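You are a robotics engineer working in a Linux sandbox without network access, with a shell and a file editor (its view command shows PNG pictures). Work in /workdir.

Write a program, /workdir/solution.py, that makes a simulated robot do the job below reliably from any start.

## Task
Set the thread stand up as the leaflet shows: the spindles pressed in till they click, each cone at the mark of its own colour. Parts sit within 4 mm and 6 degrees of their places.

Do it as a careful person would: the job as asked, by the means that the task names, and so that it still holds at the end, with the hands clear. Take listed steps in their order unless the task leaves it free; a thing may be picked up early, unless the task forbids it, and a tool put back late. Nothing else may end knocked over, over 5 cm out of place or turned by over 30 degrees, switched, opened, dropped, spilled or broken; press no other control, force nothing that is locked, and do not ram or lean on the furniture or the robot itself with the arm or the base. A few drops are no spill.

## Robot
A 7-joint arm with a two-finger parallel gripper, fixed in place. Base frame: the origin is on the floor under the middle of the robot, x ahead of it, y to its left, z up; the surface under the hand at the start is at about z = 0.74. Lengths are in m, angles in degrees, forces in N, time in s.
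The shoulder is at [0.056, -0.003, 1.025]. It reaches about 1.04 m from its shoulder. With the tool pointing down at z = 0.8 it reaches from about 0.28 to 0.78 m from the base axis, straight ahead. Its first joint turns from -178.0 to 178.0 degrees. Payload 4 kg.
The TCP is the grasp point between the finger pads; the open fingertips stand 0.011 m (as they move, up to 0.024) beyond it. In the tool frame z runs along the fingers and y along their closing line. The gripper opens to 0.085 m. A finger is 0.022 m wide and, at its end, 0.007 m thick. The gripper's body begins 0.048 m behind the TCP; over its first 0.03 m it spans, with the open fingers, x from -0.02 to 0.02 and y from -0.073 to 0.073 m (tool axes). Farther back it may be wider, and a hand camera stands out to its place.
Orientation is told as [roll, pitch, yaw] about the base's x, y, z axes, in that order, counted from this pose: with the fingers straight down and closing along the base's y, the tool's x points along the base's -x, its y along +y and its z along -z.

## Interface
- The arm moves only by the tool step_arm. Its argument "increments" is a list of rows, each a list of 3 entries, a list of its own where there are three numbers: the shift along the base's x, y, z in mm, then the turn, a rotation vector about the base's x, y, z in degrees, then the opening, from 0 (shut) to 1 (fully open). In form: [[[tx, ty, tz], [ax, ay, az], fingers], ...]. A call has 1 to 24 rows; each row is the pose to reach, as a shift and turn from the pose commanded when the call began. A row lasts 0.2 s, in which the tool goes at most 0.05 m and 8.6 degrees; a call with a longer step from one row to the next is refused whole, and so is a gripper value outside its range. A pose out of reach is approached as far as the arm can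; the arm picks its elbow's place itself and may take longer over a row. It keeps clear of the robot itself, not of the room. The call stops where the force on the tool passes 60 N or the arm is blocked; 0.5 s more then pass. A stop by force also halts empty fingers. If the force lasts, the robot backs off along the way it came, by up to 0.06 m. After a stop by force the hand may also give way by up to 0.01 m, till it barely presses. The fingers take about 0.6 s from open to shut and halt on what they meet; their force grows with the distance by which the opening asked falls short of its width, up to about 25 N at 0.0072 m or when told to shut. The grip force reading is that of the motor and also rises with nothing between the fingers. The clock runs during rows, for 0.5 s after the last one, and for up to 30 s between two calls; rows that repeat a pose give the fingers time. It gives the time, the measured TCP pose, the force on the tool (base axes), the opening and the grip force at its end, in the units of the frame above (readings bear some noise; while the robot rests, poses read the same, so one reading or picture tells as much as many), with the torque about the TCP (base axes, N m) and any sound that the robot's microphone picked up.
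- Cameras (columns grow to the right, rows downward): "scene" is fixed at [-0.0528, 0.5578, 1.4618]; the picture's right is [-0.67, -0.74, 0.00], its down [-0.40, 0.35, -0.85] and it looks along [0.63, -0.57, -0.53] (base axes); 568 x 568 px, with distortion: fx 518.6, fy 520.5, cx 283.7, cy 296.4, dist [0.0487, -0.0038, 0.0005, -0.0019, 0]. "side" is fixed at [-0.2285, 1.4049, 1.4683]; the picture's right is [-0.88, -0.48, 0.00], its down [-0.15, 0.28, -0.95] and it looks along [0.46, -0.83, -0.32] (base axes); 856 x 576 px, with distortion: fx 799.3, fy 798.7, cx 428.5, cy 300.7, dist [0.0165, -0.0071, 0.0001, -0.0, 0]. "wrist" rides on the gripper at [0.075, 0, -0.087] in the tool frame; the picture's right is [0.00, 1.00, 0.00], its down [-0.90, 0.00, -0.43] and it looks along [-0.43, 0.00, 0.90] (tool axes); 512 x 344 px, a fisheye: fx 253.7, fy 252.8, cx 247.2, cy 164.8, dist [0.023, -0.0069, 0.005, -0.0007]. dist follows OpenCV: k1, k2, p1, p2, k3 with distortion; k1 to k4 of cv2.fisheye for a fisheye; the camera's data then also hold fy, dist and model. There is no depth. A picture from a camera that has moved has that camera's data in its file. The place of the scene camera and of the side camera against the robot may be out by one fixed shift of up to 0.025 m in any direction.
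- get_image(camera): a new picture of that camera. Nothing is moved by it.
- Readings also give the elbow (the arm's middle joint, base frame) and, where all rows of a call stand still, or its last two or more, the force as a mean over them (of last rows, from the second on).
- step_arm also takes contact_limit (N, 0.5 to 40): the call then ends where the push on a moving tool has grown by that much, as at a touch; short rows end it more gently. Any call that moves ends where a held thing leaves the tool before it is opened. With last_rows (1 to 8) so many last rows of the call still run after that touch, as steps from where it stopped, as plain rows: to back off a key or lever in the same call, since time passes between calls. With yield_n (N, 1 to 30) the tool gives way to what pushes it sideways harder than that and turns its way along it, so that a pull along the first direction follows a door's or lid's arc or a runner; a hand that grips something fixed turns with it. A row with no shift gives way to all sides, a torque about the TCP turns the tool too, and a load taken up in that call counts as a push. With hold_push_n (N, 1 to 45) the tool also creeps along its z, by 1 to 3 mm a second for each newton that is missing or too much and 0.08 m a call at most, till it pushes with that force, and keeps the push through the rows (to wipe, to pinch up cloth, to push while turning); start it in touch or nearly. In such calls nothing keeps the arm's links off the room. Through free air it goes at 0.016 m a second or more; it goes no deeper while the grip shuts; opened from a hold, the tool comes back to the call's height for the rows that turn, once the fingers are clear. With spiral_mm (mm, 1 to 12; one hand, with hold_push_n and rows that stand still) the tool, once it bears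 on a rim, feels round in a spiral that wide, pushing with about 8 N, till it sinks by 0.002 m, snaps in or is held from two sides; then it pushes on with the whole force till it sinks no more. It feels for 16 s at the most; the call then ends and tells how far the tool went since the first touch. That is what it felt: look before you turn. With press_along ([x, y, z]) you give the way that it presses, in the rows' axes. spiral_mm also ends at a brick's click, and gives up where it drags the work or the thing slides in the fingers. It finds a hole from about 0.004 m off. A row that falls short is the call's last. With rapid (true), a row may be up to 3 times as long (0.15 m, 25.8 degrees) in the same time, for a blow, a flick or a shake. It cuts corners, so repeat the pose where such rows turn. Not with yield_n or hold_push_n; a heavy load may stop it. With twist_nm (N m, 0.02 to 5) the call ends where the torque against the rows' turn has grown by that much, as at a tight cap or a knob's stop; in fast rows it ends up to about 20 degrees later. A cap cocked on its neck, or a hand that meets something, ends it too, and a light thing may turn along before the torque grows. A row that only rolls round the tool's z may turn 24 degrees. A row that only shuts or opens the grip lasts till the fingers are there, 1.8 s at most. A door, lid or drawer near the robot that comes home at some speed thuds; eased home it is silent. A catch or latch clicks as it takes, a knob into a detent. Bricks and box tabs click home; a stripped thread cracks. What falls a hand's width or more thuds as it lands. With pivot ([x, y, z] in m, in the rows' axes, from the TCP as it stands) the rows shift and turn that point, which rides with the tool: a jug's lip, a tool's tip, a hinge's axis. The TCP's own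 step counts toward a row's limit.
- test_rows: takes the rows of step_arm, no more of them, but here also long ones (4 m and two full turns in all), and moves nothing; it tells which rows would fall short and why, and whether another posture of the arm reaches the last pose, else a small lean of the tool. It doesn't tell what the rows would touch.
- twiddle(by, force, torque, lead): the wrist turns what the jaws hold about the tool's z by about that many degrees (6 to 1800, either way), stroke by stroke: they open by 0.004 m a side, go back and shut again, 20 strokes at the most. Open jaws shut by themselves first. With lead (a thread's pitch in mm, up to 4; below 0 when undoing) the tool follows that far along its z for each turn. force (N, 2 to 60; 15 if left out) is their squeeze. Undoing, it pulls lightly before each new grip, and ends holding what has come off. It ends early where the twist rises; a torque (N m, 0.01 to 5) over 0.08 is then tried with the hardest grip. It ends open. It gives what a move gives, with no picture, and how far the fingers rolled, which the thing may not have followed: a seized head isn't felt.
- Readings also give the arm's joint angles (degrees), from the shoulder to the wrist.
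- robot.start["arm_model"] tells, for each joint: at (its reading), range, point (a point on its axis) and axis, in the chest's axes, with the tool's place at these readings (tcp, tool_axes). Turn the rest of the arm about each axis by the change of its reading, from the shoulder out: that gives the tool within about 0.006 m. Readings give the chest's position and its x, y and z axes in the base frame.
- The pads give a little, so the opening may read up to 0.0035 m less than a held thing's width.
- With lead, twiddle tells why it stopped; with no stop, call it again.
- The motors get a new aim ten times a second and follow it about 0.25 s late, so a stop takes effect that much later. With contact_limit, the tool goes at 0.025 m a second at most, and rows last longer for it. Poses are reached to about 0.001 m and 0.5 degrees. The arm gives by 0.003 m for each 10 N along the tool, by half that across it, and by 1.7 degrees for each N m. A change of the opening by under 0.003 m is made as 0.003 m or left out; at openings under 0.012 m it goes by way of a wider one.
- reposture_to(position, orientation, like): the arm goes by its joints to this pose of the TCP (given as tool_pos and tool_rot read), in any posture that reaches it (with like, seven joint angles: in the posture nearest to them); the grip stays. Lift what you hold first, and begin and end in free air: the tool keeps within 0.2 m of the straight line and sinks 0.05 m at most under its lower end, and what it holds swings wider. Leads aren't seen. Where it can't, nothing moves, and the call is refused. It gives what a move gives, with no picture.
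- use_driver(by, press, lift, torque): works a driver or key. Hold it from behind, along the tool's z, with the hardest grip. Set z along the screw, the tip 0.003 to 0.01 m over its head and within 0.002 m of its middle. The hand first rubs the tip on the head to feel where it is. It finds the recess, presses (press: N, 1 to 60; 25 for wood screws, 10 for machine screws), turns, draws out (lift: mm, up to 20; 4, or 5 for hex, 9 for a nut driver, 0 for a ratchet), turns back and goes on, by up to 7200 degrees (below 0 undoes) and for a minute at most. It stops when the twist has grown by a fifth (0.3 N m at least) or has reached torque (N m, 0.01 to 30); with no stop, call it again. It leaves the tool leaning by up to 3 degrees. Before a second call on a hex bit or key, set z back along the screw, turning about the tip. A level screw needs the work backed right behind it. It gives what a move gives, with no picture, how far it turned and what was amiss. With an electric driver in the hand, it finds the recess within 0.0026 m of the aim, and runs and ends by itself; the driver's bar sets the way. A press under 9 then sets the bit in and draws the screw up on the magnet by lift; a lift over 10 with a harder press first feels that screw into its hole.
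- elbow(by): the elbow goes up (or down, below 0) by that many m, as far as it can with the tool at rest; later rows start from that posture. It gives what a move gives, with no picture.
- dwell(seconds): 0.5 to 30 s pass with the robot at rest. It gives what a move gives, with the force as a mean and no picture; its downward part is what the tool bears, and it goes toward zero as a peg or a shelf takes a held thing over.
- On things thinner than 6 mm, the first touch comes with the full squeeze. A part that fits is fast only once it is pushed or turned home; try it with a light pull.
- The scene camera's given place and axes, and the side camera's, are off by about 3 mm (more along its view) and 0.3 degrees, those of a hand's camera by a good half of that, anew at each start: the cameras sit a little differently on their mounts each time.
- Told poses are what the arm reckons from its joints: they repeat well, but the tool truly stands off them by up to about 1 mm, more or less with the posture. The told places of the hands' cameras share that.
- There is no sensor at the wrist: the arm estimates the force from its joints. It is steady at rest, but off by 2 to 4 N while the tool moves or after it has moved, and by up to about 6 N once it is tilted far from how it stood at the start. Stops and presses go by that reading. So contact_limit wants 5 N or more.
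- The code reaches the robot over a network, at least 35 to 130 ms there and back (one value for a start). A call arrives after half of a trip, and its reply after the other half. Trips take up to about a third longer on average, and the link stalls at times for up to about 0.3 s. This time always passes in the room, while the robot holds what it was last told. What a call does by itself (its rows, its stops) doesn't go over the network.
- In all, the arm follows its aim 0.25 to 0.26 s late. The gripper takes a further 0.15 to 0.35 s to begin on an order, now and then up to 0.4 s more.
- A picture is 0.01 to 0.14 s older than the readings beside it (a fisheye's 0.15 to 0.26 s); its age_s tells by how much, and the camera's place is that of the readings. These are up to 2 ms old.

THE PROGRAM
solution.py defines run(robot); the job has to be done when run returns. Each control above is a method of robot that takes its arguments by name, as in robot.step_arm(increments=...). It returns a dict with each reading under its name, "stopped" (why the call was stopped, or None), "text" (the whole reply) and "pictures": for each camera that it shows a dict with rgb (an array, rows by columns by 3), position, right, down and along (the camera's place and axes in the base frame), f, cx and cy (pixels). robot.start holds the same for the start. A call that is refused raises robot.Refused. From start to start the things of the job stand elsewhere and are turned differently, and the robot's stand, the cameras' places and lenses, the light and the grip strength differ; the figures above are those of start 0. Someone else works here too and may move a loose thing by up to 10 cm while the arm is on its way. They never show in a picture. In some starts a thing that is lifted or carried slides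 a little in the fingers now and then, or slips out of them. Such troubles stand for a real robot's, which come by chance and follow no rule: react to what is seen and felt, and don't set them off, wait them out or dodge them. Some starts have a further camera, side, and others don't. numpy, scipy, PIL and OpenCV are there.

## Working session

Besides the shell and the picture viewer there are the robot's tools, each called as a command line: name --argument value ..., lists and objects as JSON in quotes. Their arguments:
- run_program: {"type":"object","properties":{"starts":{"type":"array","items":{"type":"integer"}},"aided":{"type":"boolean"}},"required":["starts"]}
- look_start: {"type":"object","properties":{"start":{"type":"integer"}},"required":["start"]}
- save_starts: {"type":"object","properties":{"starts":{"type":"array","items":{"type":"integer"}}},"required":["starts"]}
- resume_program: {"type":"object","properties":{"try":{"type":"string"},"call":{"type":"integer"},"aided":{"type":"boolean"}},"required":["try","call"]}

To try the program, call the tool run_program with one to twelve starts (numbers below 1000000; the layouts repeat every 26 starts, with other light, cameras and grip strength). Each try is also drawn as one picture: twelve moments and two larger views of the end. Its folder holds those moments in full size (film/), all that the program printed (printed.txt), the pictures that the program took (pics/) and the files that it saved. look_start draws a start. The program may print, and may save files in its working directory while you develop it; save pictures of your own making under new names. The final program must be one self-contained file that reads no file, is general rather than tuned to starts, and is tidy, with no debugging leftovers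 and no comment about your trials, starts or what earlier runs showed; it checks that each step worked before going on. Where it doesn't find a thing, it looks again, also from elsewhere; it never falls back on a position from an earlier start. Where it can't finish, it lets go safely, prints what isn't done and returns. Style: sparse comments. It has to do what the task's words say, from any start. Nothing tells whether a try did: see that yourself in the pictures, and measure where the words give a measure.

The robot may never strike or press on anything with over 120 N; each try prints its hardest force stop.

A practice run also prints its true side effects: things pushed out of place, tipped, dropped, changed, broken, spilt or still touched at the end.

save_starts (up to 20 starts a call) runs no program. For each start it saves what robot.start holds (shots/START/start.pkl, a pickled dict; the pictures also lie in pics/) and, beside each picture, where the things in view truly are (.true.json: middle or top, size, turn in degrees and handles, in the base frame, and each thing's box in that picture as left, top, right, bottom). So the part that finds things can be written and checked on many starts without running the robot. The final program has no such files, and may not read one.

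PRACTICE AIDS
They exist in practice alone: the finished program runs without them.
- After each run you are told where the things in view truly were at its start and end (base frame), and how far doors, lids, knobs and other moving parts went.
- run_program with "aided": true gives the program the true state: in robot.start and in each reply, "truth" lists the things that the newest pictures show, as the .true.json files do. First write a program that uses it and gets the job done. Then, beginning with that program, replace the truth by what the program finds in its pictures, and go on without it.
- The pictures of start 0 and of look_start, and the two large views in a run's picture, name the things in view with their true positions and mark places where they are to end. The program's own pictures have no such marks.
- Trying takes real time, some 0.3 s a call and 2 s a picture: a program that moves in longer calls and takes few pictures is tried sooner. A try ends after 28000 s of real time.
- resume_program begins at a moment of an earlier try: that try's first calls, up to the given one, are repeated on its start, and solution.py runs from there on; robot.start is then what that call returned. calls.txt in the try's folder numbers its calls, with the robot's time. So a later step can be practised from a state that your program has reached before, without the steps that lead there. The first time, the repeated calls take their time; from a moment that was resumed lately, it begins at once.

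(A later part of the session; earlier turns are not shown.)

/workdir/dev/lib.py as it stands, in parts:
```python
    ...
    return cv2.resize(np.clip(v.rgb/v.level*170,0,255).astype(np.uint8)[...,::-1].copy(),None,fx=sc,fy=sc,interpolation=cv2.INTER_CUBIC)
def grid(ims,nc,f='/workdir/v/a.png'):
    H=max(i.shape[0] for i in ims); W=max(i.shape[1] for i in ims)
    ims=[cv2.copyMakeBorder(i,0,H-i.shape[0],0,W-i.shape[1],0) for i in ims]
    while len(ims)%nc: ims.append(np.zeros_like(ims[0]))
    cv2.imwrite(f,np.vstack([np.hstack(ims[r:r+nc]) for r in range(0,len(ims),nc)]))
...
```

run_program --starts '[312,313,315,318,320,321,324,326,327,329,330,332]'

```text
start 312: the program ran to its end; ended at 694 s after 437 calls; force stops 0; side effects: none; picture: runs/031_start312/film.png
truly, at the start (base frame, m): guide mast middle [0.652, -0.424, 0.871], turned -89.0 degrees; thread guide middle [0.663, -0.533, 0.758], turned -140.0 degrees; felt pad middle [0.547, 0.27, 0.758], turned -102.0 degrees; cone holder middle [0.644, 0.386, 0.762], turned 13.0 degrees; teal thread cone middle [0.716, 0.152, 0.8], turned -102.0 degrees; felt pad middle [0.53, 0.191, 0.758], turned -102.0 degrees; cone holder middle [0.695, 0.323, 0.762], turned -122.0 degrees; pink thread cone middle [0.699, 0.074, 0.8], turned -102.0 degrees; felt pad middle [0.514, 0.113, 0.758], turned -102.0 degrees; cone holder middle [0.541, 0.038, 0.762], turned -43.0 degrees; yellow thread cone middle [0.733, 0.23, 0.8], turned -102.0 degrees; spool spindle middle [0.492, -0.417, 0.793], turned -89.0 degrees; spool spindle middle [0.493, -0.487, 0.793], turned -89.0 degrees; spool spindle middle [0.495, -0.557, 0.793], turned -89.0 degrees; pink napkin middle [0.355, 0.581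, 0.76], its own corners [[0.352, 0.569, 0.74], [0.341, 0.528, 0.741], [0.415, 0.524, 0.741], [0.378, 0.656, 0.741]], 20% lying open
truly, at the end (base frame, m): guide mast middle [0.671, -0.15, 0.885], turned -90.0 degrees; thread guide middle [0.64, -0.15, 1.003], turned -90.0 degrees; felt pad middle [0.614, -0.05, 0.763], turned -132.0 degrees; cone holder middle [0.613, -0.05, 0.788], turned -27.0 degrees; teal thread cone middle [0.614, -0.049, 0.82], turned -102.0 degrees; felt pad middle [0.614, -0.15, 0.763], turned -143.0 degrees; cone holder middle [0.614, -0.149, 0.788], turned 178.0 degrees; pink thread cone middle [0.614, -0.15, 0.82], turned -122.0 degrees; felt pad middle [0.614, -0.25, 0.763], turned 175.0 degrees; cone holder middle [0.614, -0.249, 0.788], turned -83.0 degrees; yellow thread cone middle [0.614, -0.25, 0.82], turned -132.0 degrees; spool spindle middle [0.614, -0.05, 0.793], turned -49.0 degrees; spool spindle middle [0.614, -0.15, 0.793], turned -59.0 degrees; spool spindle middle [0.614, -0.25, 0.793], turned -58.0 degrees; thread stand base middle [0.628, -0.15, 0.763], turned -90.0 degrees
Trying again: the pad slipped from the fingers.
The thread stand is set up.

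start 313: the program ran to its end; ended at 773 s after 472 calls; force stops 0; side effects: none; picture: runs/031_start313/film.png
truly, at the start (base frame, m): guide mast middle [0.66, -0.434, 0.871], turned -94.0 degrees; thread guide middle [0.568, -0.488, 0.758], turned -94.0 degrees; felt pad middle [0.547, 0.269, 0.758], turned -102.0 degrees; cone holder middle [0.683, 0.322, 0.762], turned -142.0 degrees; teal thread cone middle [0.719, 0.201, 0.8], turned -13.0 degrees; felt pad middle [0.53, 0.191, 0.758], turned -102.0 degrees; cone holder middle [0.636, 0.202, 0.768], turned 127.0 degrees; pink thread cone middle [0.69, 0.089, 0.8], turned 61.0 degrees; felt pad middle [0.514, 0.113, 0.758], turned -102.0 degrees; cone holder middle [0.506, 0.008, 0.762], turned 15.0 degrees; yellow thread cone middle [0.792, 0.294, 0.794], turned -17.0 degrees; spool spindle middle [0.501, -0.414, 0.793], turned -94.0 degrees; spool spindle middle [0.497, -0.484, 0.793], turned -94.0 degrees; spool spindle middle [0.493, -0.554, 0.793], turned -94.0 degrees; thread stand base middle [0.628, -0.15, 0.763], turned -90.0 degrees; cone tray middle [0.633, 0.169, 0.752], turned -102.0 degrees
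truly, at the end (base frame, m): guide mast middle [0.671, -0.149, 0.885], turned -90.0 degrees; thread guide middle [0.64, -0.149, 1.003], turned -90.0 degrees; felt pad middle [0.613, -0.049, 0.763], turned -145.0 degrees; cone holder middle [0.614, -0.148, 0.788], turned -171.0 degrees; teal thread cone middle [0.615, -0.049, 0.82], turned -13.0 degrees; felt pad middle [0.613, -0.148, 0.763], turned -118.0 degrees; cone holder middle [0.614, -0.048, 0.788], turned 92.0 degrees; pink thread cone middle [0.614, -0.149, 0.82], turned 42.0 degrees; felt pad middle [0.613, -0.249, 0.763], turned -151.0 degrees; cone holder middle [0.613, -0.249, 0.788], turned -26.0 degrees; yellow thread cone middle [0.613, -0.249, 0.82], turned -58.0 degrees; spool spindle middle [0.614, -0.049, 0.793], turned -55.0 degrees; spool spindle middle [0.614, -0.149, 0.793], turned -64.0 degrees; spool spindle middle [0.613, -0.249, 0.793], turned -63.0 degrees; thread stand base middle [0.628, -0.149, 0.763], turned -90.0 degrees
Trying again: the holder is not where it was seen.
Trying again: the holder slipped from the fingers.
The thread stand is set up.

start 315: the program ran to its end; ended at 812 s after 505 calls; force stops 0; side effects: none; picture: runs/031_start315/film.png
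truly, at the start (base frame, m): guide mast middle [0.664, -0.391, 0.871], turned -82.0 degrees; thread guide middle [0.585, -0.464, 0.758], turned -82.0 degrees; felt pad middle [0.547, 0.32, 0.758], turned -102.0 degrees; cone holder middle [0.664, 0.4, 0.762], turned -88.0 degrees; teal thread cone middle [0.716, 0.202, 0.8], turned -102.0 degrees; felt pad middle [0.53, 0.241, 0.758], turned -102.0 degrees; cone holder middle [0.601, 0.25, 0.768], turned -14.0 degrees; pink thread cone middle [0.617, 0.162, 0.8], turned -16.0 degrees; felt pad middle [0.514, 0.163, 0.758], turned -102.0 degrees; cone holder middle [0.513, 0.082, 0.762], turned 153.0 degrees; yellow thread cone middle [0.739, 0.275, 0.8], turned 128.0 degrees; spool spindle middle [0.504, -0.405, 0.793], turned -82.0 degrees; spool spindle middle [0.514, -0.474, 0.793], turned -82.0 degrees; spool spindle middle [0.524, -0.543, 0.793], turned -82.0 degrees; thread stand base middle [0.628, -0.1, 0.763], turned -90.0 degrees
truly, at the end (base frame, m): guide mast middle [0.671, -0.1, 0.885], turned -90.0 degrees; thread guide middle [0.64, -0.1, 1.003], turned -90.0 degrees; felt pad middle [0.613, 0.0, 0.763], turned -153.0 degrees; cone holder middle [0.614, 0.0, 0.788], turned -127.0 degrees; teal thread cone middle [0.614, 0.0, 0.82], turned -122.0 degrees; felt pad middle [0.614, -0.1, 0.763], turned -142.0 degrees; cone holder middle [0.614, -0.1, 0.788], turned -63.0 degrees; pink thread cone middle [0.614, -0.1, 0.82], turned -47.0 degrees; felt pad middle [0.614, -0.2, 0.763], turned -165.0 degrees; cone holder middle [0.614, -0.201, 0.788], turned 113.0 degrees; yellow thread cone middle [0.614, -0.2, 0.82], turned 88.0 degrees; spool spindle middle [0.614, -0.2, 0.793], turned -98.0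 degrees; spool spindle middle [0.614, 0.0, 0.793], turned -41.0 degrees; spool spindle middle [0.614, -0.1, 0.793], turned -48.0 degrees; thread stand base middle [0.628, -0.1, 0.763], turned -90.0 degrees
Trying again: the spindle slipped from the fingers.
Trying again: the spindle slipped from the fingers.
Trying again: the teal cone slipped from the fingers.
The thread stand is set up.

start 318: the program ran to its end; ended at 678 s after 438 calls; force stops 0; side effects: none; picture: runs/031_start318/film.png
truly, at the start (base frame, m): guide mast middle [0.671, -0.371, 0.871], turned -79.0 degrees; thread guide middle [0.596, -0.446, 0.758], turned -79.0 degrees; felt pad middle [0.547, 0.319, 0.758], turned -102.0 degrees; cone holder middle [0.656, 0.266, 0.768], turned -7.0 degrees; teal thread cone middle [0.716, 0.203, 0.801], turned -102.0 degrees; felt pad middle [0.53, 0.241, 0.758], turned -102.0 degrees; cone holder middle [0.618, 0.222, 0.768], turned -102.0 degrees; pink thread cone middle [0.711, 0.142, 0.8], turned -157.0 degrees; felt pad middle [0.514, 0.163, 0.758], turned -102.0 degrees; cone holder middle [0.494, -0.031, 0.762], turned -146.0 degrees; yellow thread cone middle [0.733, 0.28, 0.8], turned -102.0 degrees; spool spindle middle [0.512, -0.391, 0.793], turned -79.0 degrees; spool spindle middle [0.525, -0.46, 0.793], turned -79.0 degrees; spool spindle middle [0.538, -0.529, 0.793], turned -79.0 degrees; cone tray middle [0.633, 0.219, 0.752], turned -102.0 degrees; yellow napkin middle [0.545, 0.588, 0.754], its own corners [[0.605, 0.679, 0.752], [0.556, 0.624, 0.741], [0.474, 0.478, 0.742], [0.518, 0.653, 0.741]], 29% lying open
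truly, at the end (base frame, m): guide mast middle [0.671, -0.1, 0.885], turned -90.0 degrees; thread guide middle [0.64, -0.1, 1.003], turned -90.0 degrees; felt pad middle [0.614, -0.001, 0.763], turned -132.0 degrees; cone holder middle [0.613, 0.0, 0.788], turned 3.0 degrees; teal thread cone middle [0.613, 0.0, 0.82], turned -102.0 degrees; felt pad middle [0.613, -0.1, 0.763], turned -155.0 degrees; cone holder middle [0.615, -0.1, 0.788], turned -138.0 degrees; pink thread cone middle [0.614, -0.099, 0.82], turned 144.0 degrees; felt pad middle [0.613, -0.2, 0.763], turned -141.0 degrees; cone holder middle [0.613, -0.2, 0.788], turned -176.0 degrees; yellow thread cone middle [0.613, -0.2, 0.82], turned -144.0 degrees; spool spindle middle [0.614, 0.0, 0.793], turned -26.0 degrees; spool spindle middle [0.614, -0.1, 0.793], turned -50.0 degrees; spool spindle middle [0.614, -0.2, 0.793], turned -49.0 degrees; thread stand base middle [0.628, -0.1, 0.763], turned -90.0 degrees
The thread stand is set up.

start 320: the program ran to its end; ended at 693 s after 420 calls; force stops 0; side effects: none; picture: runs/031_start320/film.png
truly, at the start (base frame, m): guide mast middle [0.645, -0.431, 0.871], turned -79.0 degrees; thread guide middle [0.57, -0.507, 0.758], turned -79.0 degrees; felt pad middle [0.528, 0.25, 0.758], turned -90.0 degrees; cone holder middle [0.632, 0.224, 0.768], turned -23.0 degrees; teal thread cone middle [0.718, 0.17, 0.8], turned -90.0 degrees; felt pad middle [0.528, 0.17, 0.758], turned -90.0 degrees; cone holder middle [0.642, 0.341, 0.762], turned 45.0 degrees; pink thread cone middle [0.718, 0.09, 0.8], turned -90.0 degrees; felt pad middle [0.528, 0.091, 0.758], turned -88.0 degrees; cone holder middle [0.538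, 0.057, 0.773], turned 11.0 degrees; yellow thread cone middle [0.718, 0.25, 0.8], turned -90.0 degrees; spool spindle middle [0.486, -0.452, 0.793], turned -79.0 degrees; spool spindle middle [0.5, -0.52, 0.793], turned -79.0 degrees; spool spindle middle [0.513, -0.589, 0.793], turned -79.0 degrees; thread stand base middle [0.628, -0.15, 0.763], turned -90.0 degrees
truly, at the end (base frame, m): guide mast middle [0.671, -0.15, 0.885], turned -90.0 degrees; thread guide middle [0.639, -0.151, 1.003], turned -90.0 degrees; felt pad middle [0.614, -0.051, 0.763], turned -117.0 degrees; cone holder middle [0.613, -0.15, 0.788], turned -63.0 degrees; teal thread cone middle [0.615, -0.049, 0.82], turned -95.0 degrees; felt pad middle [0.613, -0.15, 0.763], turned -127.0 degrees; cone holder middle [0.614, -0.05, 0.788], turned -86.0 degrees; pink thread cone middle [0.614, -0.15, 0.82], turned -121.0 degrees; felt pad middle [0.612, -0.25, 0.763], turned -36.0 degrees; cone holder middle [0.613, -0.25, 0.788], turned -38.0 degrees; yellow thread cone middle [0.613, -0.25, 0.82], turned -140.0 degrees; spool spindle middle [0.614, -0.05, 0.793], turned -40.0 degrees; spool spindle middle [0.613, -0.15, 0.793], turned -49.0 degrees; spool spindle middle [0.613, -0.25, 0.793], turned -50.0 degrees; thread stand base middle [0.627, -0.15, 0.763], turned -90.0 degrees
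The thread stand is set up.

start 321: the program ran to its end; ended at 647 s after 421 calls; force stops 0; side effects: none; picture: runs/031_start321/film.png
truly, at the start (base frame, m): guide mast middle [0.705, -0.38, 0.871], turned -91.0 degrees; thread guide middle [0.615, -0.438, 0.758], turned -91.0 degrees; felt pad middle [0.597, 0.32, 0.758], turned -102.0 degrees; cone holder middle [0.657, 0.371, 0.762], turned 78.0 degrees; teal thread cone middle [0.766, 0.202, 0.8], turned -102.0 degrees; felt pad middle [0.581, 0.241, 0.758], turned -102.0 degrees; cone holder middle [0.643, 0.247, 0.768], turned 81.0 degrees; pink thread cone middle [0.749, 0.123, 0.8], turned -102.0 degrees; felt pad middle [0.565, 0.163, 0.758], turned -102.0 degrees; cone holder middle [0.536, -0.005, 0.762], turned 153.0 degrees; yellow thread cone middle [0.764, 0.274, 0.769], turned 55.0 degrees; spool spindle middle [0.545, -0.367, 0.793], turned -91.0 degrees; spool spindle middle [0.544, -0.437, 0.793], turned -91.0 degrees; spool spindle middle [0.542, -0.507, 0.793], turned -91.0 degrees; cone tray middle [0.683, 0.219, 0.752], turned -102.0 degrees
truly, at the end (base frame, m): guide mast middle [0.721, -0.1, 0.885], turned -90.0 degrees; thread guide middle [0.69, -0.1, 1.003], turned -90.0 degrees; felt pad middle [0.664, 0.0, 0.763], turned -154.0 degrees; cone holder middle [0.664, -0.001, 0.788], turned 38.0 degrees; teal thread cone middle [0.664, 0.0, 0.82], turned -102.0 degrees; felt pad middle [0.664, -0.101, 0.763], turned -128.0 degrees; cone holder middle [0.664, -0.1, 0.788], turned 52.0 degrees; pink thread cone middle [0.664, -0.1, 0.82], turned -113.0 degrees; felt pad middle [0.664, -0.2, 0.763], turned -143.0 degrees; cone holder middle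 [0.665, -0.2, 0.788], turned 120.0 degrees; yellow thread cone middle [0.664, -0.201, 0.82], turned -6.0 degrees; spool spindle middle [0.664, 0.0, 0.793], turned -61.0 degrees; spool spindle middle [0.664, -0.1, 0.793], turned -51.0 degrees; spool spindle middle [0.664, -0.2, 0.793], turned -62.0 degrees; thread stand base middle [0.678, -0.1, 0.763], turned -90.0 degrees
Trying again: the pad slipped from the fingers.
The thread stand is set up.

start 324: the program ran to its end; ended at 660 s after 425 calls; force stops 0; side effects: none; picture: runs/031_start324/film.png
truly, at the start (base frame, m): guide mast middle [0.679, -0.347, 0.871], turned -78.0 degrees; thread guide middle [0.606, -0.424, 0.758], turned -78.0 degrees; felt pad middle [0.547, 0.32, 0.758], turned -102.0 degrees; cone holder middle [0.654, 0.273, 0.768], turned -26.0 degrees; teal thread cone middle [0.613, 0.163, 0.8], turned 71.0 degrees; felt pad middle [0.53, 0.242, 0.758], turned -102.0 degrees; cone holder middle [0.606, 0.437, 0.762], turned 155.0 degrees; pink thread cone middle [0.699, 0.123, 0.8], turned -102.0 degrees; felt pad middle [0.513, 0.163, 0.758], turned -102.0 degrees; cone holder middle [0.515, 0.076, 0.762], turned -161.0 degrees; yellow thread cone middle [0.714, 0.242, 0.769], turned 100.0 degrees; spool spindle middle [0.521, -0.37, 0.793], turned -78.0 degrees; spool spindle middle [0.535, -0.439, 0.793], turned -78.0 degrees; spool spindle middle [0.55, -0.507, 0.793], turned -78.0 degrees
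truly, at the end (base frame, m): guide mast middle [0.671, -0.1, 0.885], turned -90.0 degrees; thread guide middle [0.64, -0.1, 1.002], turned -90.0 degrees; felt pad middle [0.614, -0.001, 0.763], turned -133.0 degrees; cone holder middle [0.614, -0.101, 0.788], turned -146.0 degrees; teal thread cone middle [0.614, -0.001, 0.82], turned 71.0 degrees; felt pad middle [0.614, -0.1, 0.763], turned -131.0 degrees; cone holder middle [0.614, 0.0, 0.788], turned 116.0 degrees; pink thread cone middle [0.614, -0.1, 0.82], turned -122.0 degrees; felt pad middle [0.614, -0.201, 0.763], turned -152.0 degrees; cone holder middle [0.615, -0.2, 0.788], turned 159.0 degrees; yellow thread cone middle [0.614, -0.201, 0.82], turned -97.0 degrees; spool spindle middle [0.614, 0.0, 0.793], turned -38.0 degrees; spool spindle middle [0.614, -0.1, 0.793], turned -48.0 degrees; spool spindle middle [0.614, -0.2, 0.793], turned -48.0 degrees; thread stand base middle [0.628, -0.1, 0.763], turned -90.0 degrees
The thread stand is set up.

start 326: the program ran to its end; ended at 729 s after 437 calls; force stops 0; side effects: none; picture: runs/031_start326/film.png
truly, at the start (base frame, m): guide mast middle [0.675, -0.28, 0.871], turned -82.0 degrees; thread guide middle [0.596, -0.352, 0.758], turned -82.0 degrees; felt pad middle [0.547, 0.419, 0.758], turned -101.0 degrees; cone holder middle [0.63, 0.501, 0.762], turned 28.0 degrees; teal thread cone middle [0.716, 0.302, 0.8], turned -102.0 degrees; felt pad middle [0.53, 0.341, 0.758], turned -102.0 degrees; cone holder middle [0.643, 0.339, 0.768], turned 32.0 degrees; pink thread cone middle [0.753, 0.103, 0.762], turned -34.0 degrees; felt pad middle [0.514, 0.263, 0.758], turned -102.0 degrees; cone holder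 middle [0.504, 0.063, 0.762], turned -75.0 degrees; yellow thread cone middle [0.733, 0.38, 0.8], turned -102.0 degrees; spool spindle middle [0.515, -0.293, 0.793], turned -82.0 degrees; spool spindle middle [0.525, -0.362, 0.793], turned -82.0 degrees; spool spindle middle [0.536, -0.432, 0.793], turned -82.0 degrees; thread stand base middle [0.628, 0.0, 0.763], turned -90.0 degrees; spindle tray middle [0.624, -0.348, 0.76], turned -82.0 degrees
truly, at the end (base frame, m): guide mast middle [0.671, 0.0, 0.885], turned 0.0 degrees; thread guide middle [0.64, 0.0, 1.002], turned -90.0 degrees; felt pad middle [0.614, 0.099, 0.763], turned -150.0 degrees; cone holder middle [0.614, 0.1, 0.788], turned 0.0 degrees; teal thread cone middle [0.614, 0.1, 0.82], turned -114.0 degrees; felt pad middle [0.614, 0.0, 0.763], turned -153.0 degrees; cone holder middle [0.615, 0.0, 0.788], turned 31.0 degrees; pink thread cone middle [0.615, 0.001, 0.82], turned 176.0 degrees; felt pad middle [0.614, -0.1, 0.763], turned -152.0 degrees; cone holder middle [0.614, -0.1, 0.788], turned -115.0 degrees; yellow thread cone middle [0.614, -0.1, 0.82], turned -162.0 degrees; spool spindle middle [0.614, 0.1, 0.793], turned -38.0 degrees; spool spindle middle [0.614, 0.0, 0.793], turned -54.0 degrees; spool spindle middle [0.614, -0.1, 0.793], turned -51.0 degrees; thread stand base middle [0.628, 0.0, 0.763], turned -90.0 degrees
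Trying again: the yellow cone slipped from the fingers.
The thread stand is set up.

start 327: the program ran to its end; ended at 683 s after 429 calls; force stops 0; side effects: none; picture: runs/031_start327/film.png
truly, at the start (base frame, m): guide mast middle [0.677, -0.349, 0.871], turned -94.0 degrees; thread guide middle [0.671, -0.456, 0.758], turned -145.0 degrees; felt pad middle [0.547, 0.369, 0.758], turned -102.0 degrees; cone holder middle [0.562, 0.483, 0.762], turned 145.0 degrees; teal thread cone middle [0.716, 0.252, 0.8], turned -102.0 degrees; felt pad middle [0.53, 0.291, 0.758], turned -102.0 degrees; cone holder middle [0.637, 0.422, 0.762], turned -88.0 degrees; pink thread cone middle [0.699, 0.173, 0.8], turned -102.0 degrees; felt pad middle [0.513, 0.213, 0.758], turned -102.0 degrees; cone holder middle [0.601, 0.194, 0.768], turned -102.0 degrees; yellow thread cone middle [0.713, 0.304, 0.768], turned -89.0 degrees; spool spindle middle [0.518, -0.329, 0.793], turned -94.0 degrees; spool spindle middle [0.514, -0.399, 0.793], turned -94.0 degrees; spool spindle middle [0.509, -0.469, 0.793], turned -94.0 degrees; cone tray middle [0.633, 0.269, 0.752], turned -102.0 degrees
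truly, at the end (base frame, m): guide mast middle [0.671, -0.05, 0.885], turned -90.0 degrees; thread guide middle [0.64, -0.05, 1.003], turned -90.0 degrees; felt pad middle [0.614, 0.05, 0.763], turned -146.0 degrees; cone holder middle [0.614, 0.05, 0.788], turned 103.0 degrees; teal thread cone middle [0.614, 0.05, 0.82], turned -112.0 degrees; felt pad middle [0.614, -0.05, 0.763], turned -144.0 degrees; cone holder middle [0.614, -0.05, 0.788], turned -127.0 degrees; pink thread cone middle [0.615, -0.05, 0.82], turned -122.0 degrees; felt pad middle [0.614, -0.15, 0.763], turned -154.0 degrees; cone holder middle [0.614, -0.15, 0.788], turned -134.0 degrees; yellow thread cone middle [0.613, -0.151, 0.82], turned 85.0 degrees; spool spindle middle [0.614, 0.05, 0.793], turned -54.0 degrees; spool spindle middle [0.614, -0.05, 0.793], turned -54.0 degrees; spool spindle middle [0.614, -0.15, 0.793], turned -64.0 degrees; thread stand base middle [0.628, -0.05, 0.763], turned -90.0 degrees
Trying again: the pad slipped from the fingers.
The thread stand is set up.

start 329: the program ran to its end; ended at 854 s after 502 calls; force stops 0; side effects: none; picture: runs/031_start329/film.png
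truly, at the start (base frame, m): guide mast middle [0.659, -0.372, 0.871], turned -86.0 degrees; thread guide middle [0.575, -0.437, 0.758], turned -86.0 degrees; felt pad middle [0.547, 0.319, 0.758], turned -102.0 degrees; cone holder middle [0.66, 0.256, 0.768], turned -88.0 degrees; teal thread cone middle [0.688, 0.173, 0.8], turned 175.0 degrees; felt pad middle [0.53, 0.241, 0.758], turned -102.0 degrees; cone holder middle [0.701, 0.353, 0.762], turned 141.0 degrees; pink thread cone middle [0.745, 0.153, 0.769], turned -32.0 degrees; felt pad middle [0.514, 0.163, 0.758], turned -102.0 degrees; cone holder middle [0.481, 0.086, 0.762], turned 108.0 degrees; yellow thread cone middle [0.733, 0.28, 0.8], turned -102.0 degrees; spool spindle middle [0.499, -0.372, 0.793], turned -86.0 degrees; spool spindle middle [0.503, -0.442, 0.793], turned -86.0 degrees; spool spindle middle [0.507, -0.511, 0.793], turned -86.0 degrees; cone tray middle [0.633, 0.219, 0.752], turned -102.0 degrees
truly, at the end (base frame, m): guide mast middle [0.671, -0.1, 0.885], turned -90.0 degrees; thread guide middle [0.64, -0.1, 1.002], turned -90.0 degrees; felt pad middle [0.613, 0.0, 0.763], turned -143.0 degrees; cone holder middle [0.615, -0.1, 0.788], turned -68.0 degrees; teal thread cone middle [0.614, 0.0, 0.82], turned 155.0 degrees; felt pad middle [0.614, -0.1, 0.763], turned -154.0 degrees; cone holder middle [0.614, 0.0, 0.788], turned 131.0 degrees; pink thread cone middle [0.616, -0.1, 0.82], turned -2.0 degrees; felt pad middle [0.613, -0.2, 0.763], turned -152.0 degrees; cone holder middle [0.614, -0.2, 0.788], turned 58.0 degrees; yellow thread cone middle [0.614, -0.201, 0.82], turned -142.0 degrees; spool spindle middle [0.614, 0.0, 0.793], turned -46.0 degrees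; spool spindle middle [0.614, -0.1, 0.793], turned -56.0 degrees; spool spindle middle [0.614, -0.2, 0.793], turned -51.0 degrees; thread stand base middle [0.628, -0.1, 0.763], turned -90.0 degrees
Trying again: the holder is not where it was seen.
Trying again: the pink cone cannot be gripped where it is.
The thread stand is set up.

start 330: the program ran to its end; ended at 858 s after 496 calls; force stops 0; side effects: none; picture: runs/031_start330/film.png
truly, at the start (base frame, m): guide mast middle [0.666, -0.415, 0.871], turned -77.0 degrees; thread guide middle [0.593, -0.493, 0.758], turned -77.0 degrees; felt pad middle [0.547, 0.27, 0.758], turned -102.0 degrees; cone holder middle [0.571, 0.369, 0.762], turned 135.0 degrees; teal thread cone middle [0.717, 0.152, 0.8], turned -100.0 degrees; felt pad middle [0.53, 0.191, 0.758], turned -102.0 degrees; cone holder middle [0.677, 0.335, 0.762], turned 31.0 degrees; pink thread cone middle [0.741, 0.1, 0.769], turned 152.0 degrees; felt pad middle [0.514, 0.113, 0.758], turned -102.0 degrees; cone holder middle [0.368, 0.076, 0.762], turned 140.0 degrees; yellow thread cone middle [0.733, 0.23, 0.8], turned -102.0 degrees; spool spindle middle [0.508, -0.441, 0.793], turned -77.0 degrees; spool spindle middle [0.524, -0.509, 0.793], turned -77.0 degrees; spool spindle middle [0.539, -0.577, 0.793], turned -77.0 degrees
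truly, at the end (base frame, m): guide mast middle [0.671, -0.15, 0.885], turned -90.0 degrees; thread guide middle [0.64, -0.15, 1.003], turned -90.0 degrees; felt pad middle [0.614, -0.05, 0.763], turned -132.0 degrees; cone holder middle [0.614, -0.049, 0.788], turned 94.0 degrees; teal thread cone middle [0.614, -0.05, 0.82], turned -120.0 degrees; felt pad middle [0.614, -0.15, 0.763], turned -131.0 degrees; cone holder middle [0.614, -0.15, 0.788], turned -9.0 degrees; pink thread cone middle [0.613, -0.151, 0.82], turned 115.0 degrees; felt pad middle [0.614, -0.25, 0.763], turned -152.0 degrees; cone holder middle [0.614, -0.25, 0.788], turned 60.0 degrees; yellow thread cone middle [0.615, -0.25, 0.82], turned -142.0 degrees; spool spindle middle [0.614, -0.05, 0.793], turned -37.0 degrees; spool spindle middle [0.614, -0.15, 0.793], turned -48.0 degrees; spool spindle middle [0.614, -0.25, 0.793], turned -48.0 degrees; thread stand base middle [0.628, -0.15, 0.763], turned -90.0 degrees
Trying again: the pink cone cannot be gripped where it is.
The thread stand is set up.

start 332: the program ran to its end; ended at 1105 s after 653 calls; force stops 0; side effects: none; picture: runs/031_start332/film.png
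truly, at the start (base frame, m): guide mast middle [0.679, -0.359, 0.871], turned -79.0 degrees; thread guide middle [0.604, -0.435, 0.758], turned -79.0 degrees; felt pad middle [0.547, 0.32, 0.758], turned -102.0 degrees; cone holder middle [0.676, 0.289, 0.768], turned 88.0 degrees; teal thread cone middle [0.716, 0.202, 0.8], turned -102.0 degrees; felt pad middle [0.53, 0.241, 0.758], turned -102.0 degrees; cone holder middle [0.601, 0.239, 0.768], turned 111.0 degrees; pink thread cone middle [0.75, 0.002, 0.763], turned 165.0 degrees; felt pad middle [0.514, 0.163, 0.758], turned -102.0 degrees; cone holder middle [0.515, 0.027, 0.762], turned 105.0 degrees; yellow thread cone middle [0.753, 0.268, 0.8], turned 17.0 degrees; spool spindle middle [0.52, -0.38, 0.793], turned -79.0 degrees; spool spindle middle [0.534, -0.448, 0.793], turned -79.0 degrees; spool spindle middle [0.547, -0.517, 0.793], turned -79.0 degrees; cone tray middle [0.633, 0.22, 0.752], turned -102.0 degrees
truly, at the end (base frame, m): guide mast middle [0.691, -0.1, 0.878], turned -90.0 degrees; thread guide middle [0.644, -0.099, 0.888], turned -90.0 degrees; felt pad middle [0.614, 0.0, 0.763], turned -150.0 degrees; cone holder middle [0.614, -0.1, 0.789], turned 87.0 degrees; teal thread cone middle [0.613, 0.0, 0.82], turned -102.0 degrees; felt pad middle [0.613, -0.1, 0.763], turned -141.0 degrees; cone holder middle [0.614, -0.199, 0.788], turned 64.0 degrees; pink thread cone middle [0.612, -0.099, 0.82], turned -95.0 degrees; felt pad middle [0.613, -0.2, 0.763], turned -149.0 degrees; cone holder middle [0.614, 0.0, 0.788], turned 125.0 degrees; yellow thread cone middle [0.612, -0.199, 0.82], turned -17.0 degrees; spool spindle middle [0.614, 0.0, 0.793], turned -39.0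 degrees; spool spindle middle [0.614, -0.1, 0.793], turned -49.0 degrees; spool spindle middle [0.614, -0.2, 0.793], turned -49.0 degrees; thread stand base middle [0.628, -0.1, 0.763], turned -90.0 degrees
Trying again: the holder is not where it was seen.
Trying again: the mast slipped from the fingers.
Trying again: there is no way to the place of the mast.
Trying again: the mast is not where it was seen.
Trying again: there is no way to set the mast down.
Trying again: the mast does not sit right.
Trying again: the guide is not where it was seen.
Trying again: the guide does not sit right.
The thread stand is set up.
```

```bash
cd /workdir; ls runs/031_start332 runs/031_start332/film; ls runs/031_start332/pics | wc -l; ls runs/031_start332/pics | tail -5; sed -n '395,653p' runs/031_start332/calls.txt | awk '{printf "%s:%s:%s ", $1,$2,substr($4,1,4)}' | fold -w 4000
```

```text
runs/031_start332:
calls.txt
film
film.png
pics
printed.txt
solution.py

runs/031_start332/film:
00_0s.png
01_53s.png
02_89s.png
03_144s.png
04_179s.png
05_261s.png
06_339s.png
07_486s.png
08_601s.png
09_743s.png
10_1023s.png
11_1105s.png
386
698_wrist.png
700_wrist.json
700_wrist.png
702_wrist.json
702_wrist.png
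395:686.4:repo 396:686.5:get_ 397:687.8:step 398:687.9:get_ 399:689.1:step 400:692.2:step 401:692.3:get_ 402:693.5:step 403:695.0:step 404:696.6:step 405:696.7:get_ 406:698.1:step 407:700.4:repo 408:701.4:step 409:701.6:get_ 410:703.2:step 411:705.2:step 412:707.0:repo 413:707.1:get_ 414:708.6:step 415:708.7:get_ 416:710.1:step 417:710.3:get_ 418:716.3:step 419:717.6:step 420:720.3:repo 421:722.9:repo 422:725.5:repo 423:728.1:repo 424:731.6:repo 425:731.7:get_ 426:733.0:step 427:733.1:get_ 428:734.2:step 429:735.5:step 430:735.6:get_ 431:736.9:step 432:737.0:get_ 433:738.1:step 434:739.4:step 435:739.5:get_ 436:740.7:step 437:740.9:get_ 438:742.0:step 439:743.2:step 440:743.4:get_ 441:744.8:step 442:744.9:get_ 443:746.0:step 444:749.2:step 445:749.4:get_ 446:750.9:step 447:752.5:step 448:752.6:get_ 449:754.5:step 450:757.3:repo 451:759.9:repo 452:762.7:repo 453:764.6:repo 454:766.4:step 455:768.6:repo 456:770.7:repo 457:774.1:repo 458:775.7:step 459:775.8:get_ 460:778.6:step 461:780.0:step 462:781.5:step 463:782.6:step 464:783.8:step 465:783.9:get_ 466:785.2:step 467:785.3:get_ 468:786.8:step 469:788.6:step 470:792.2:repo 471:795.9:repo 472:796.0:get_ 473:799.7:repo 474:803.4:repo 475:803.5:get_ 476:807.5:repo 477:810.3:repo 478:812.5:repo 479:812.6:get_ 480:825.1:step 481:828.9:repo 482:832.1:repo 483:835.7:repo 484:839.2:repo 485:839.3:get_ 486:842.0:repo 487:842.2:get_ 488:843.2:step 489:846.5:step 490:847.5:step 491:847.6:get_ 492:849.3:step 493:852.3:step 494:852.4:get_ 495:854.6:step 496:859.1:repo 497:862.3:repo 498:864.4:repo 499:866.3:repo 500:870.2:repo 501:873.1:repo 502:876.3:repo 503:876.4:get_ 504:879.1:step 505:880.7:step 506:882.1:step 507:883.3:step 508:885.1:repo 509:885.3:get_ 510:886.5:step 511:886.6:get_ 512:888.0:step 513:889.8:repo 514:892.5:repo 515:895.2:repo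 516:897.9:repo 517:900.6:repo 518:901.9:repo 519:902.0:get_ 520:903.3:step 521:903.4:get_ 522:904.5:step 523:907.5:step 524:908.6:step 525:909.6:step 526:909.7:get_ 527:911.2:step 528:912.8:step 529:912.9:get_ 530:916.5:repo 531:919.5:repo 532:922.6:repo 533:924.6:repo 534:926.9:repo 535:927.0:get_ 536:928.5:step 537:928.6:get_ 538:929.7:step 539:931.0:step 540:932.0:step 541:933.0:step 542:934.3:step 543:935.7:step 544:936.9:step 545:937.9:step 546:938.9:step 547:940.1:step 548:941.2:step 549:942.4:step 550:943.5:step 551:944.7:step 552:945.8:step 553:946.8:step 554:947.9:step 555:949.2:step 556:950.3:step 557:951.6:step 558:952.7:step 559:952.8:get_ 560:954.5:step 561:954.6:get_ 562:955.7:step 563:957.0:step 564:958.2:step 565:959.2:step 566:960.2:step 567:961.7:step 568:962.9:step 569:963.9:step 570:964.9:step 571:966.4:step 572:968.3:step 573:969.7:step 574:971.6:step 575:971.7:get_ 576:974.7:repo 577:977.1:repo 578:979.5:repo 579:980.5:step 580:980.6:get_ 581:980.9:get_ 582:982.1:step 583:982.2:get_ 584:984.2:step 585:987.5:repo 586:990.7:repo 587:990.9:get_ 588:992.3:step 589:992.5:get_ 590:993.9:step 591:994.0:get_ 592:1000.7:step 593:1003.4:repo 594:1003.5:get_ 595:1004.8:step 596:1005.0:get_ 597:1006.9:step 598:1008.5:step 599:1010.4:repo 600:1010.5:get_ 601:1012.0:step 602:1012.1:get_ 603:1013.6:step 604:1013.7:get_ 605:1023.3:step 606:1026.1:repo 607:1026.2:get_ 608:1027.5:step 609:1027.6:get_ 610:1029.0:step 611:1031.8:step 612:1032.0:get_ 613:1033.8:step 614:1035.5:step 615:1035.8:get_ 616:1039.3:repo 617:1043.2:repo 618:1045.0:repo 619:1045.1:get_ 620:1046.7:step 621:1046.8:get_ 622:1048.2:step 623:1050.0:step 624:1051.4:step 625:1052.8:step 626:1053.0:get_ 627:1054.2:step 628:1054.3:get_ 629:1055.3:get_ 630:1056.6:step 631:1056.7:get_ 632:1059.3:step 633:1062.0:repo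 634:1062.1:get_ 635:1063.5:step 636:1063.6:get_ 637:1065.1:step 638:1065.2:get_ 639:1096.2:step 640:1098.8:repo 641:1101.8:repo 642:1101.9:get_ 643:1103.6:repo 644:1103.7:get_ 645:1104.9:step 646:1105.1:get_ 
```

View /workdir/runs/031_start332/film.png

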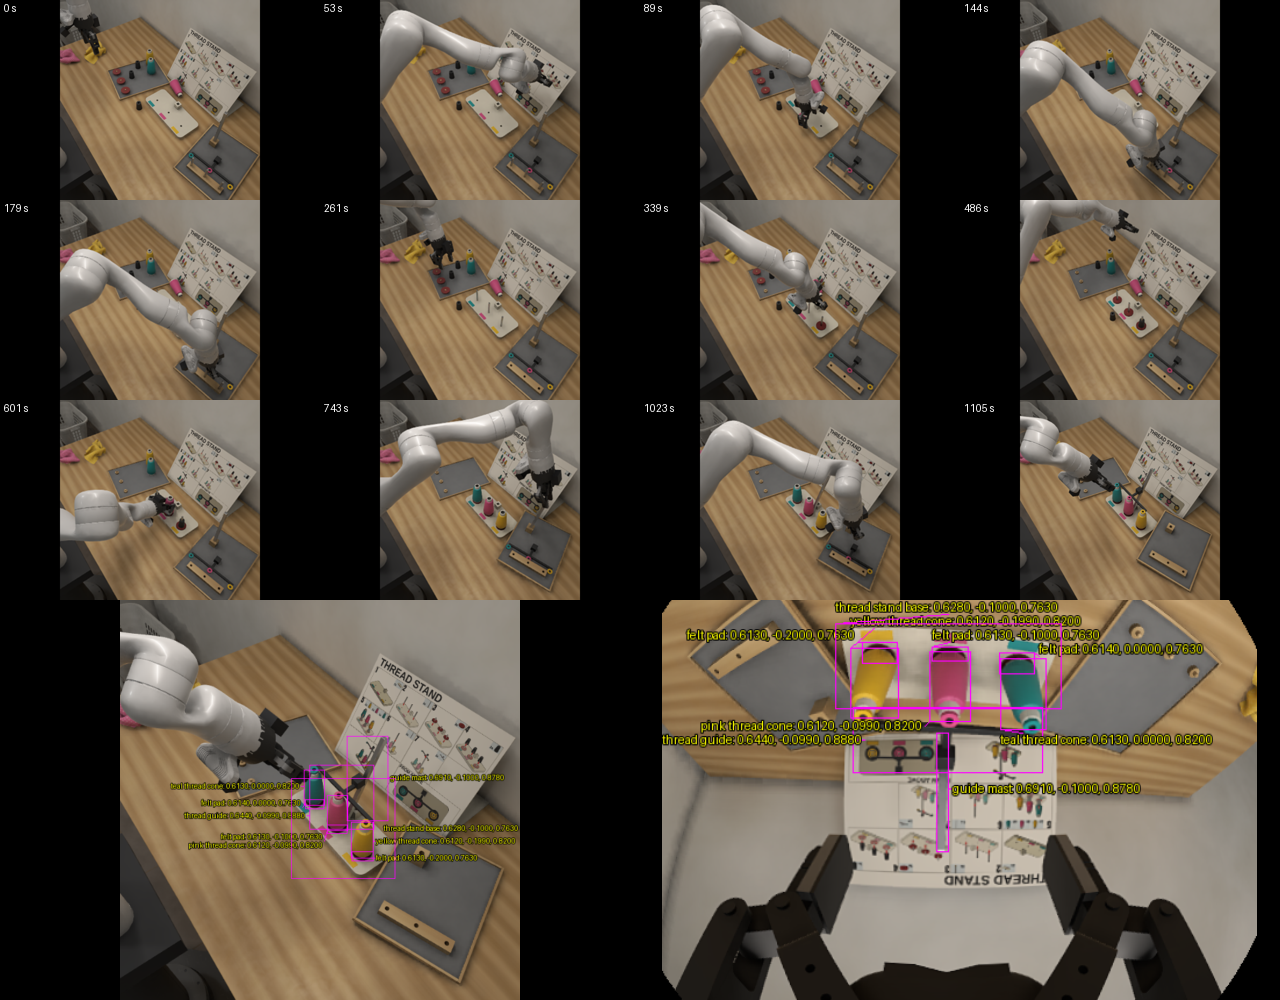

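```bash
cd /workdir/runs/031_start332 && cat pics/702_wrist.json | head -c 900; echo; python3 - <<'E'
import glob,json
F=sorted(glob.glob('pics/*_wrist.png')); C=[l.split() for l in open('calls.txt') if 'get_image' in l]
print(len(F),len(C))
off=len(F)-len(C)
print(' '.join(f"{f[5:8]}@{c[1]}" for f,c in zip(F[off:],C) if float(c[1])>715))
E
```

```text
{"position": [0.3663, -0.1216, 1.1151], "right": [-0.0836, 0.9965, 0.0002], "down": [0.4877, 0.0408, 0.8721], "along": [0.8691, 0.0729, -0.4894], "f": 253.7, "cx": 247.2, "cy": 164.8, "fy": 252.8, "dist": [0.023, -0.0069, 0.005, -0.0007], "model": "fisheye", "age_s": 0.195}
191 190
470@731.7 472@733.1 475@735.6 477@737.0 480@739.5 482@740.9 486@743.4 488@744.9 491@749.4 494@752.6 507@775.8 514@783.9 516@785.3 521@796.0 524@803.5 528@812.6 535@839.3 537@842.2 541@847.6 544@852.4 555@876.4 561@885.3 563@886.6 571@902.0 573@903.4 578@909.7 581@912.9 588@927.0 590@928.6 612@952.8 614@954.6 629@971.7 634@980.6 635@980.9 637@982.2 641@990.9 643@992.5 645@994.0 648@1003.5 650@1005.0 654@1010.5 656@1012.1 658@1013.7 662@1026.2 664@1027.6 667@1032.0 670@1035.8 674@1045.1 676@1046.8 681@1053.0 683@1054.3 684@1055.3 686@1056.7 689@1062.1 691@1063.6 693@1065.2 698@1101.9 700@1103.7 702@1105.1
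```

```bash
cd /workdir && cat > dev/m2.py <<'E'
# m2.py run scale ncols n.. : montage of a run's raw wrist pictures
import sys,cv2,numpy as np
run,sc,nc=sys.argv[1],float(sys.argv[2]),int(sys.argv[3]); ims=[]
for n in sys.argv[4:]:
    im=cv2.imread(f'/workdir/runs/{run}/pics/{int(n):03d}_wrist.png'); im=cv2.resize(cv2.convertScaleAbs(im,alpha=1.3),None,fx=sc,fy=sc); cv2.putText(im,n,(3,14),0,.5,(0,0,255),1); ims.append(im)
while len(ims)%nc: ims.append(ims[0]*0)
cv2.imwrite('/workdir/v/a.png',np.vstack([np.hstack(ims[r:r+nc]) for r in range(0,len(ims),nc)]))
E
python3 dev/m2.py 031_start332 0.9 4 472 488 491 494 507 514 516 521 528 537 541 544 555 561 563 573 578 581 588 590
```

```text
(no output)
```

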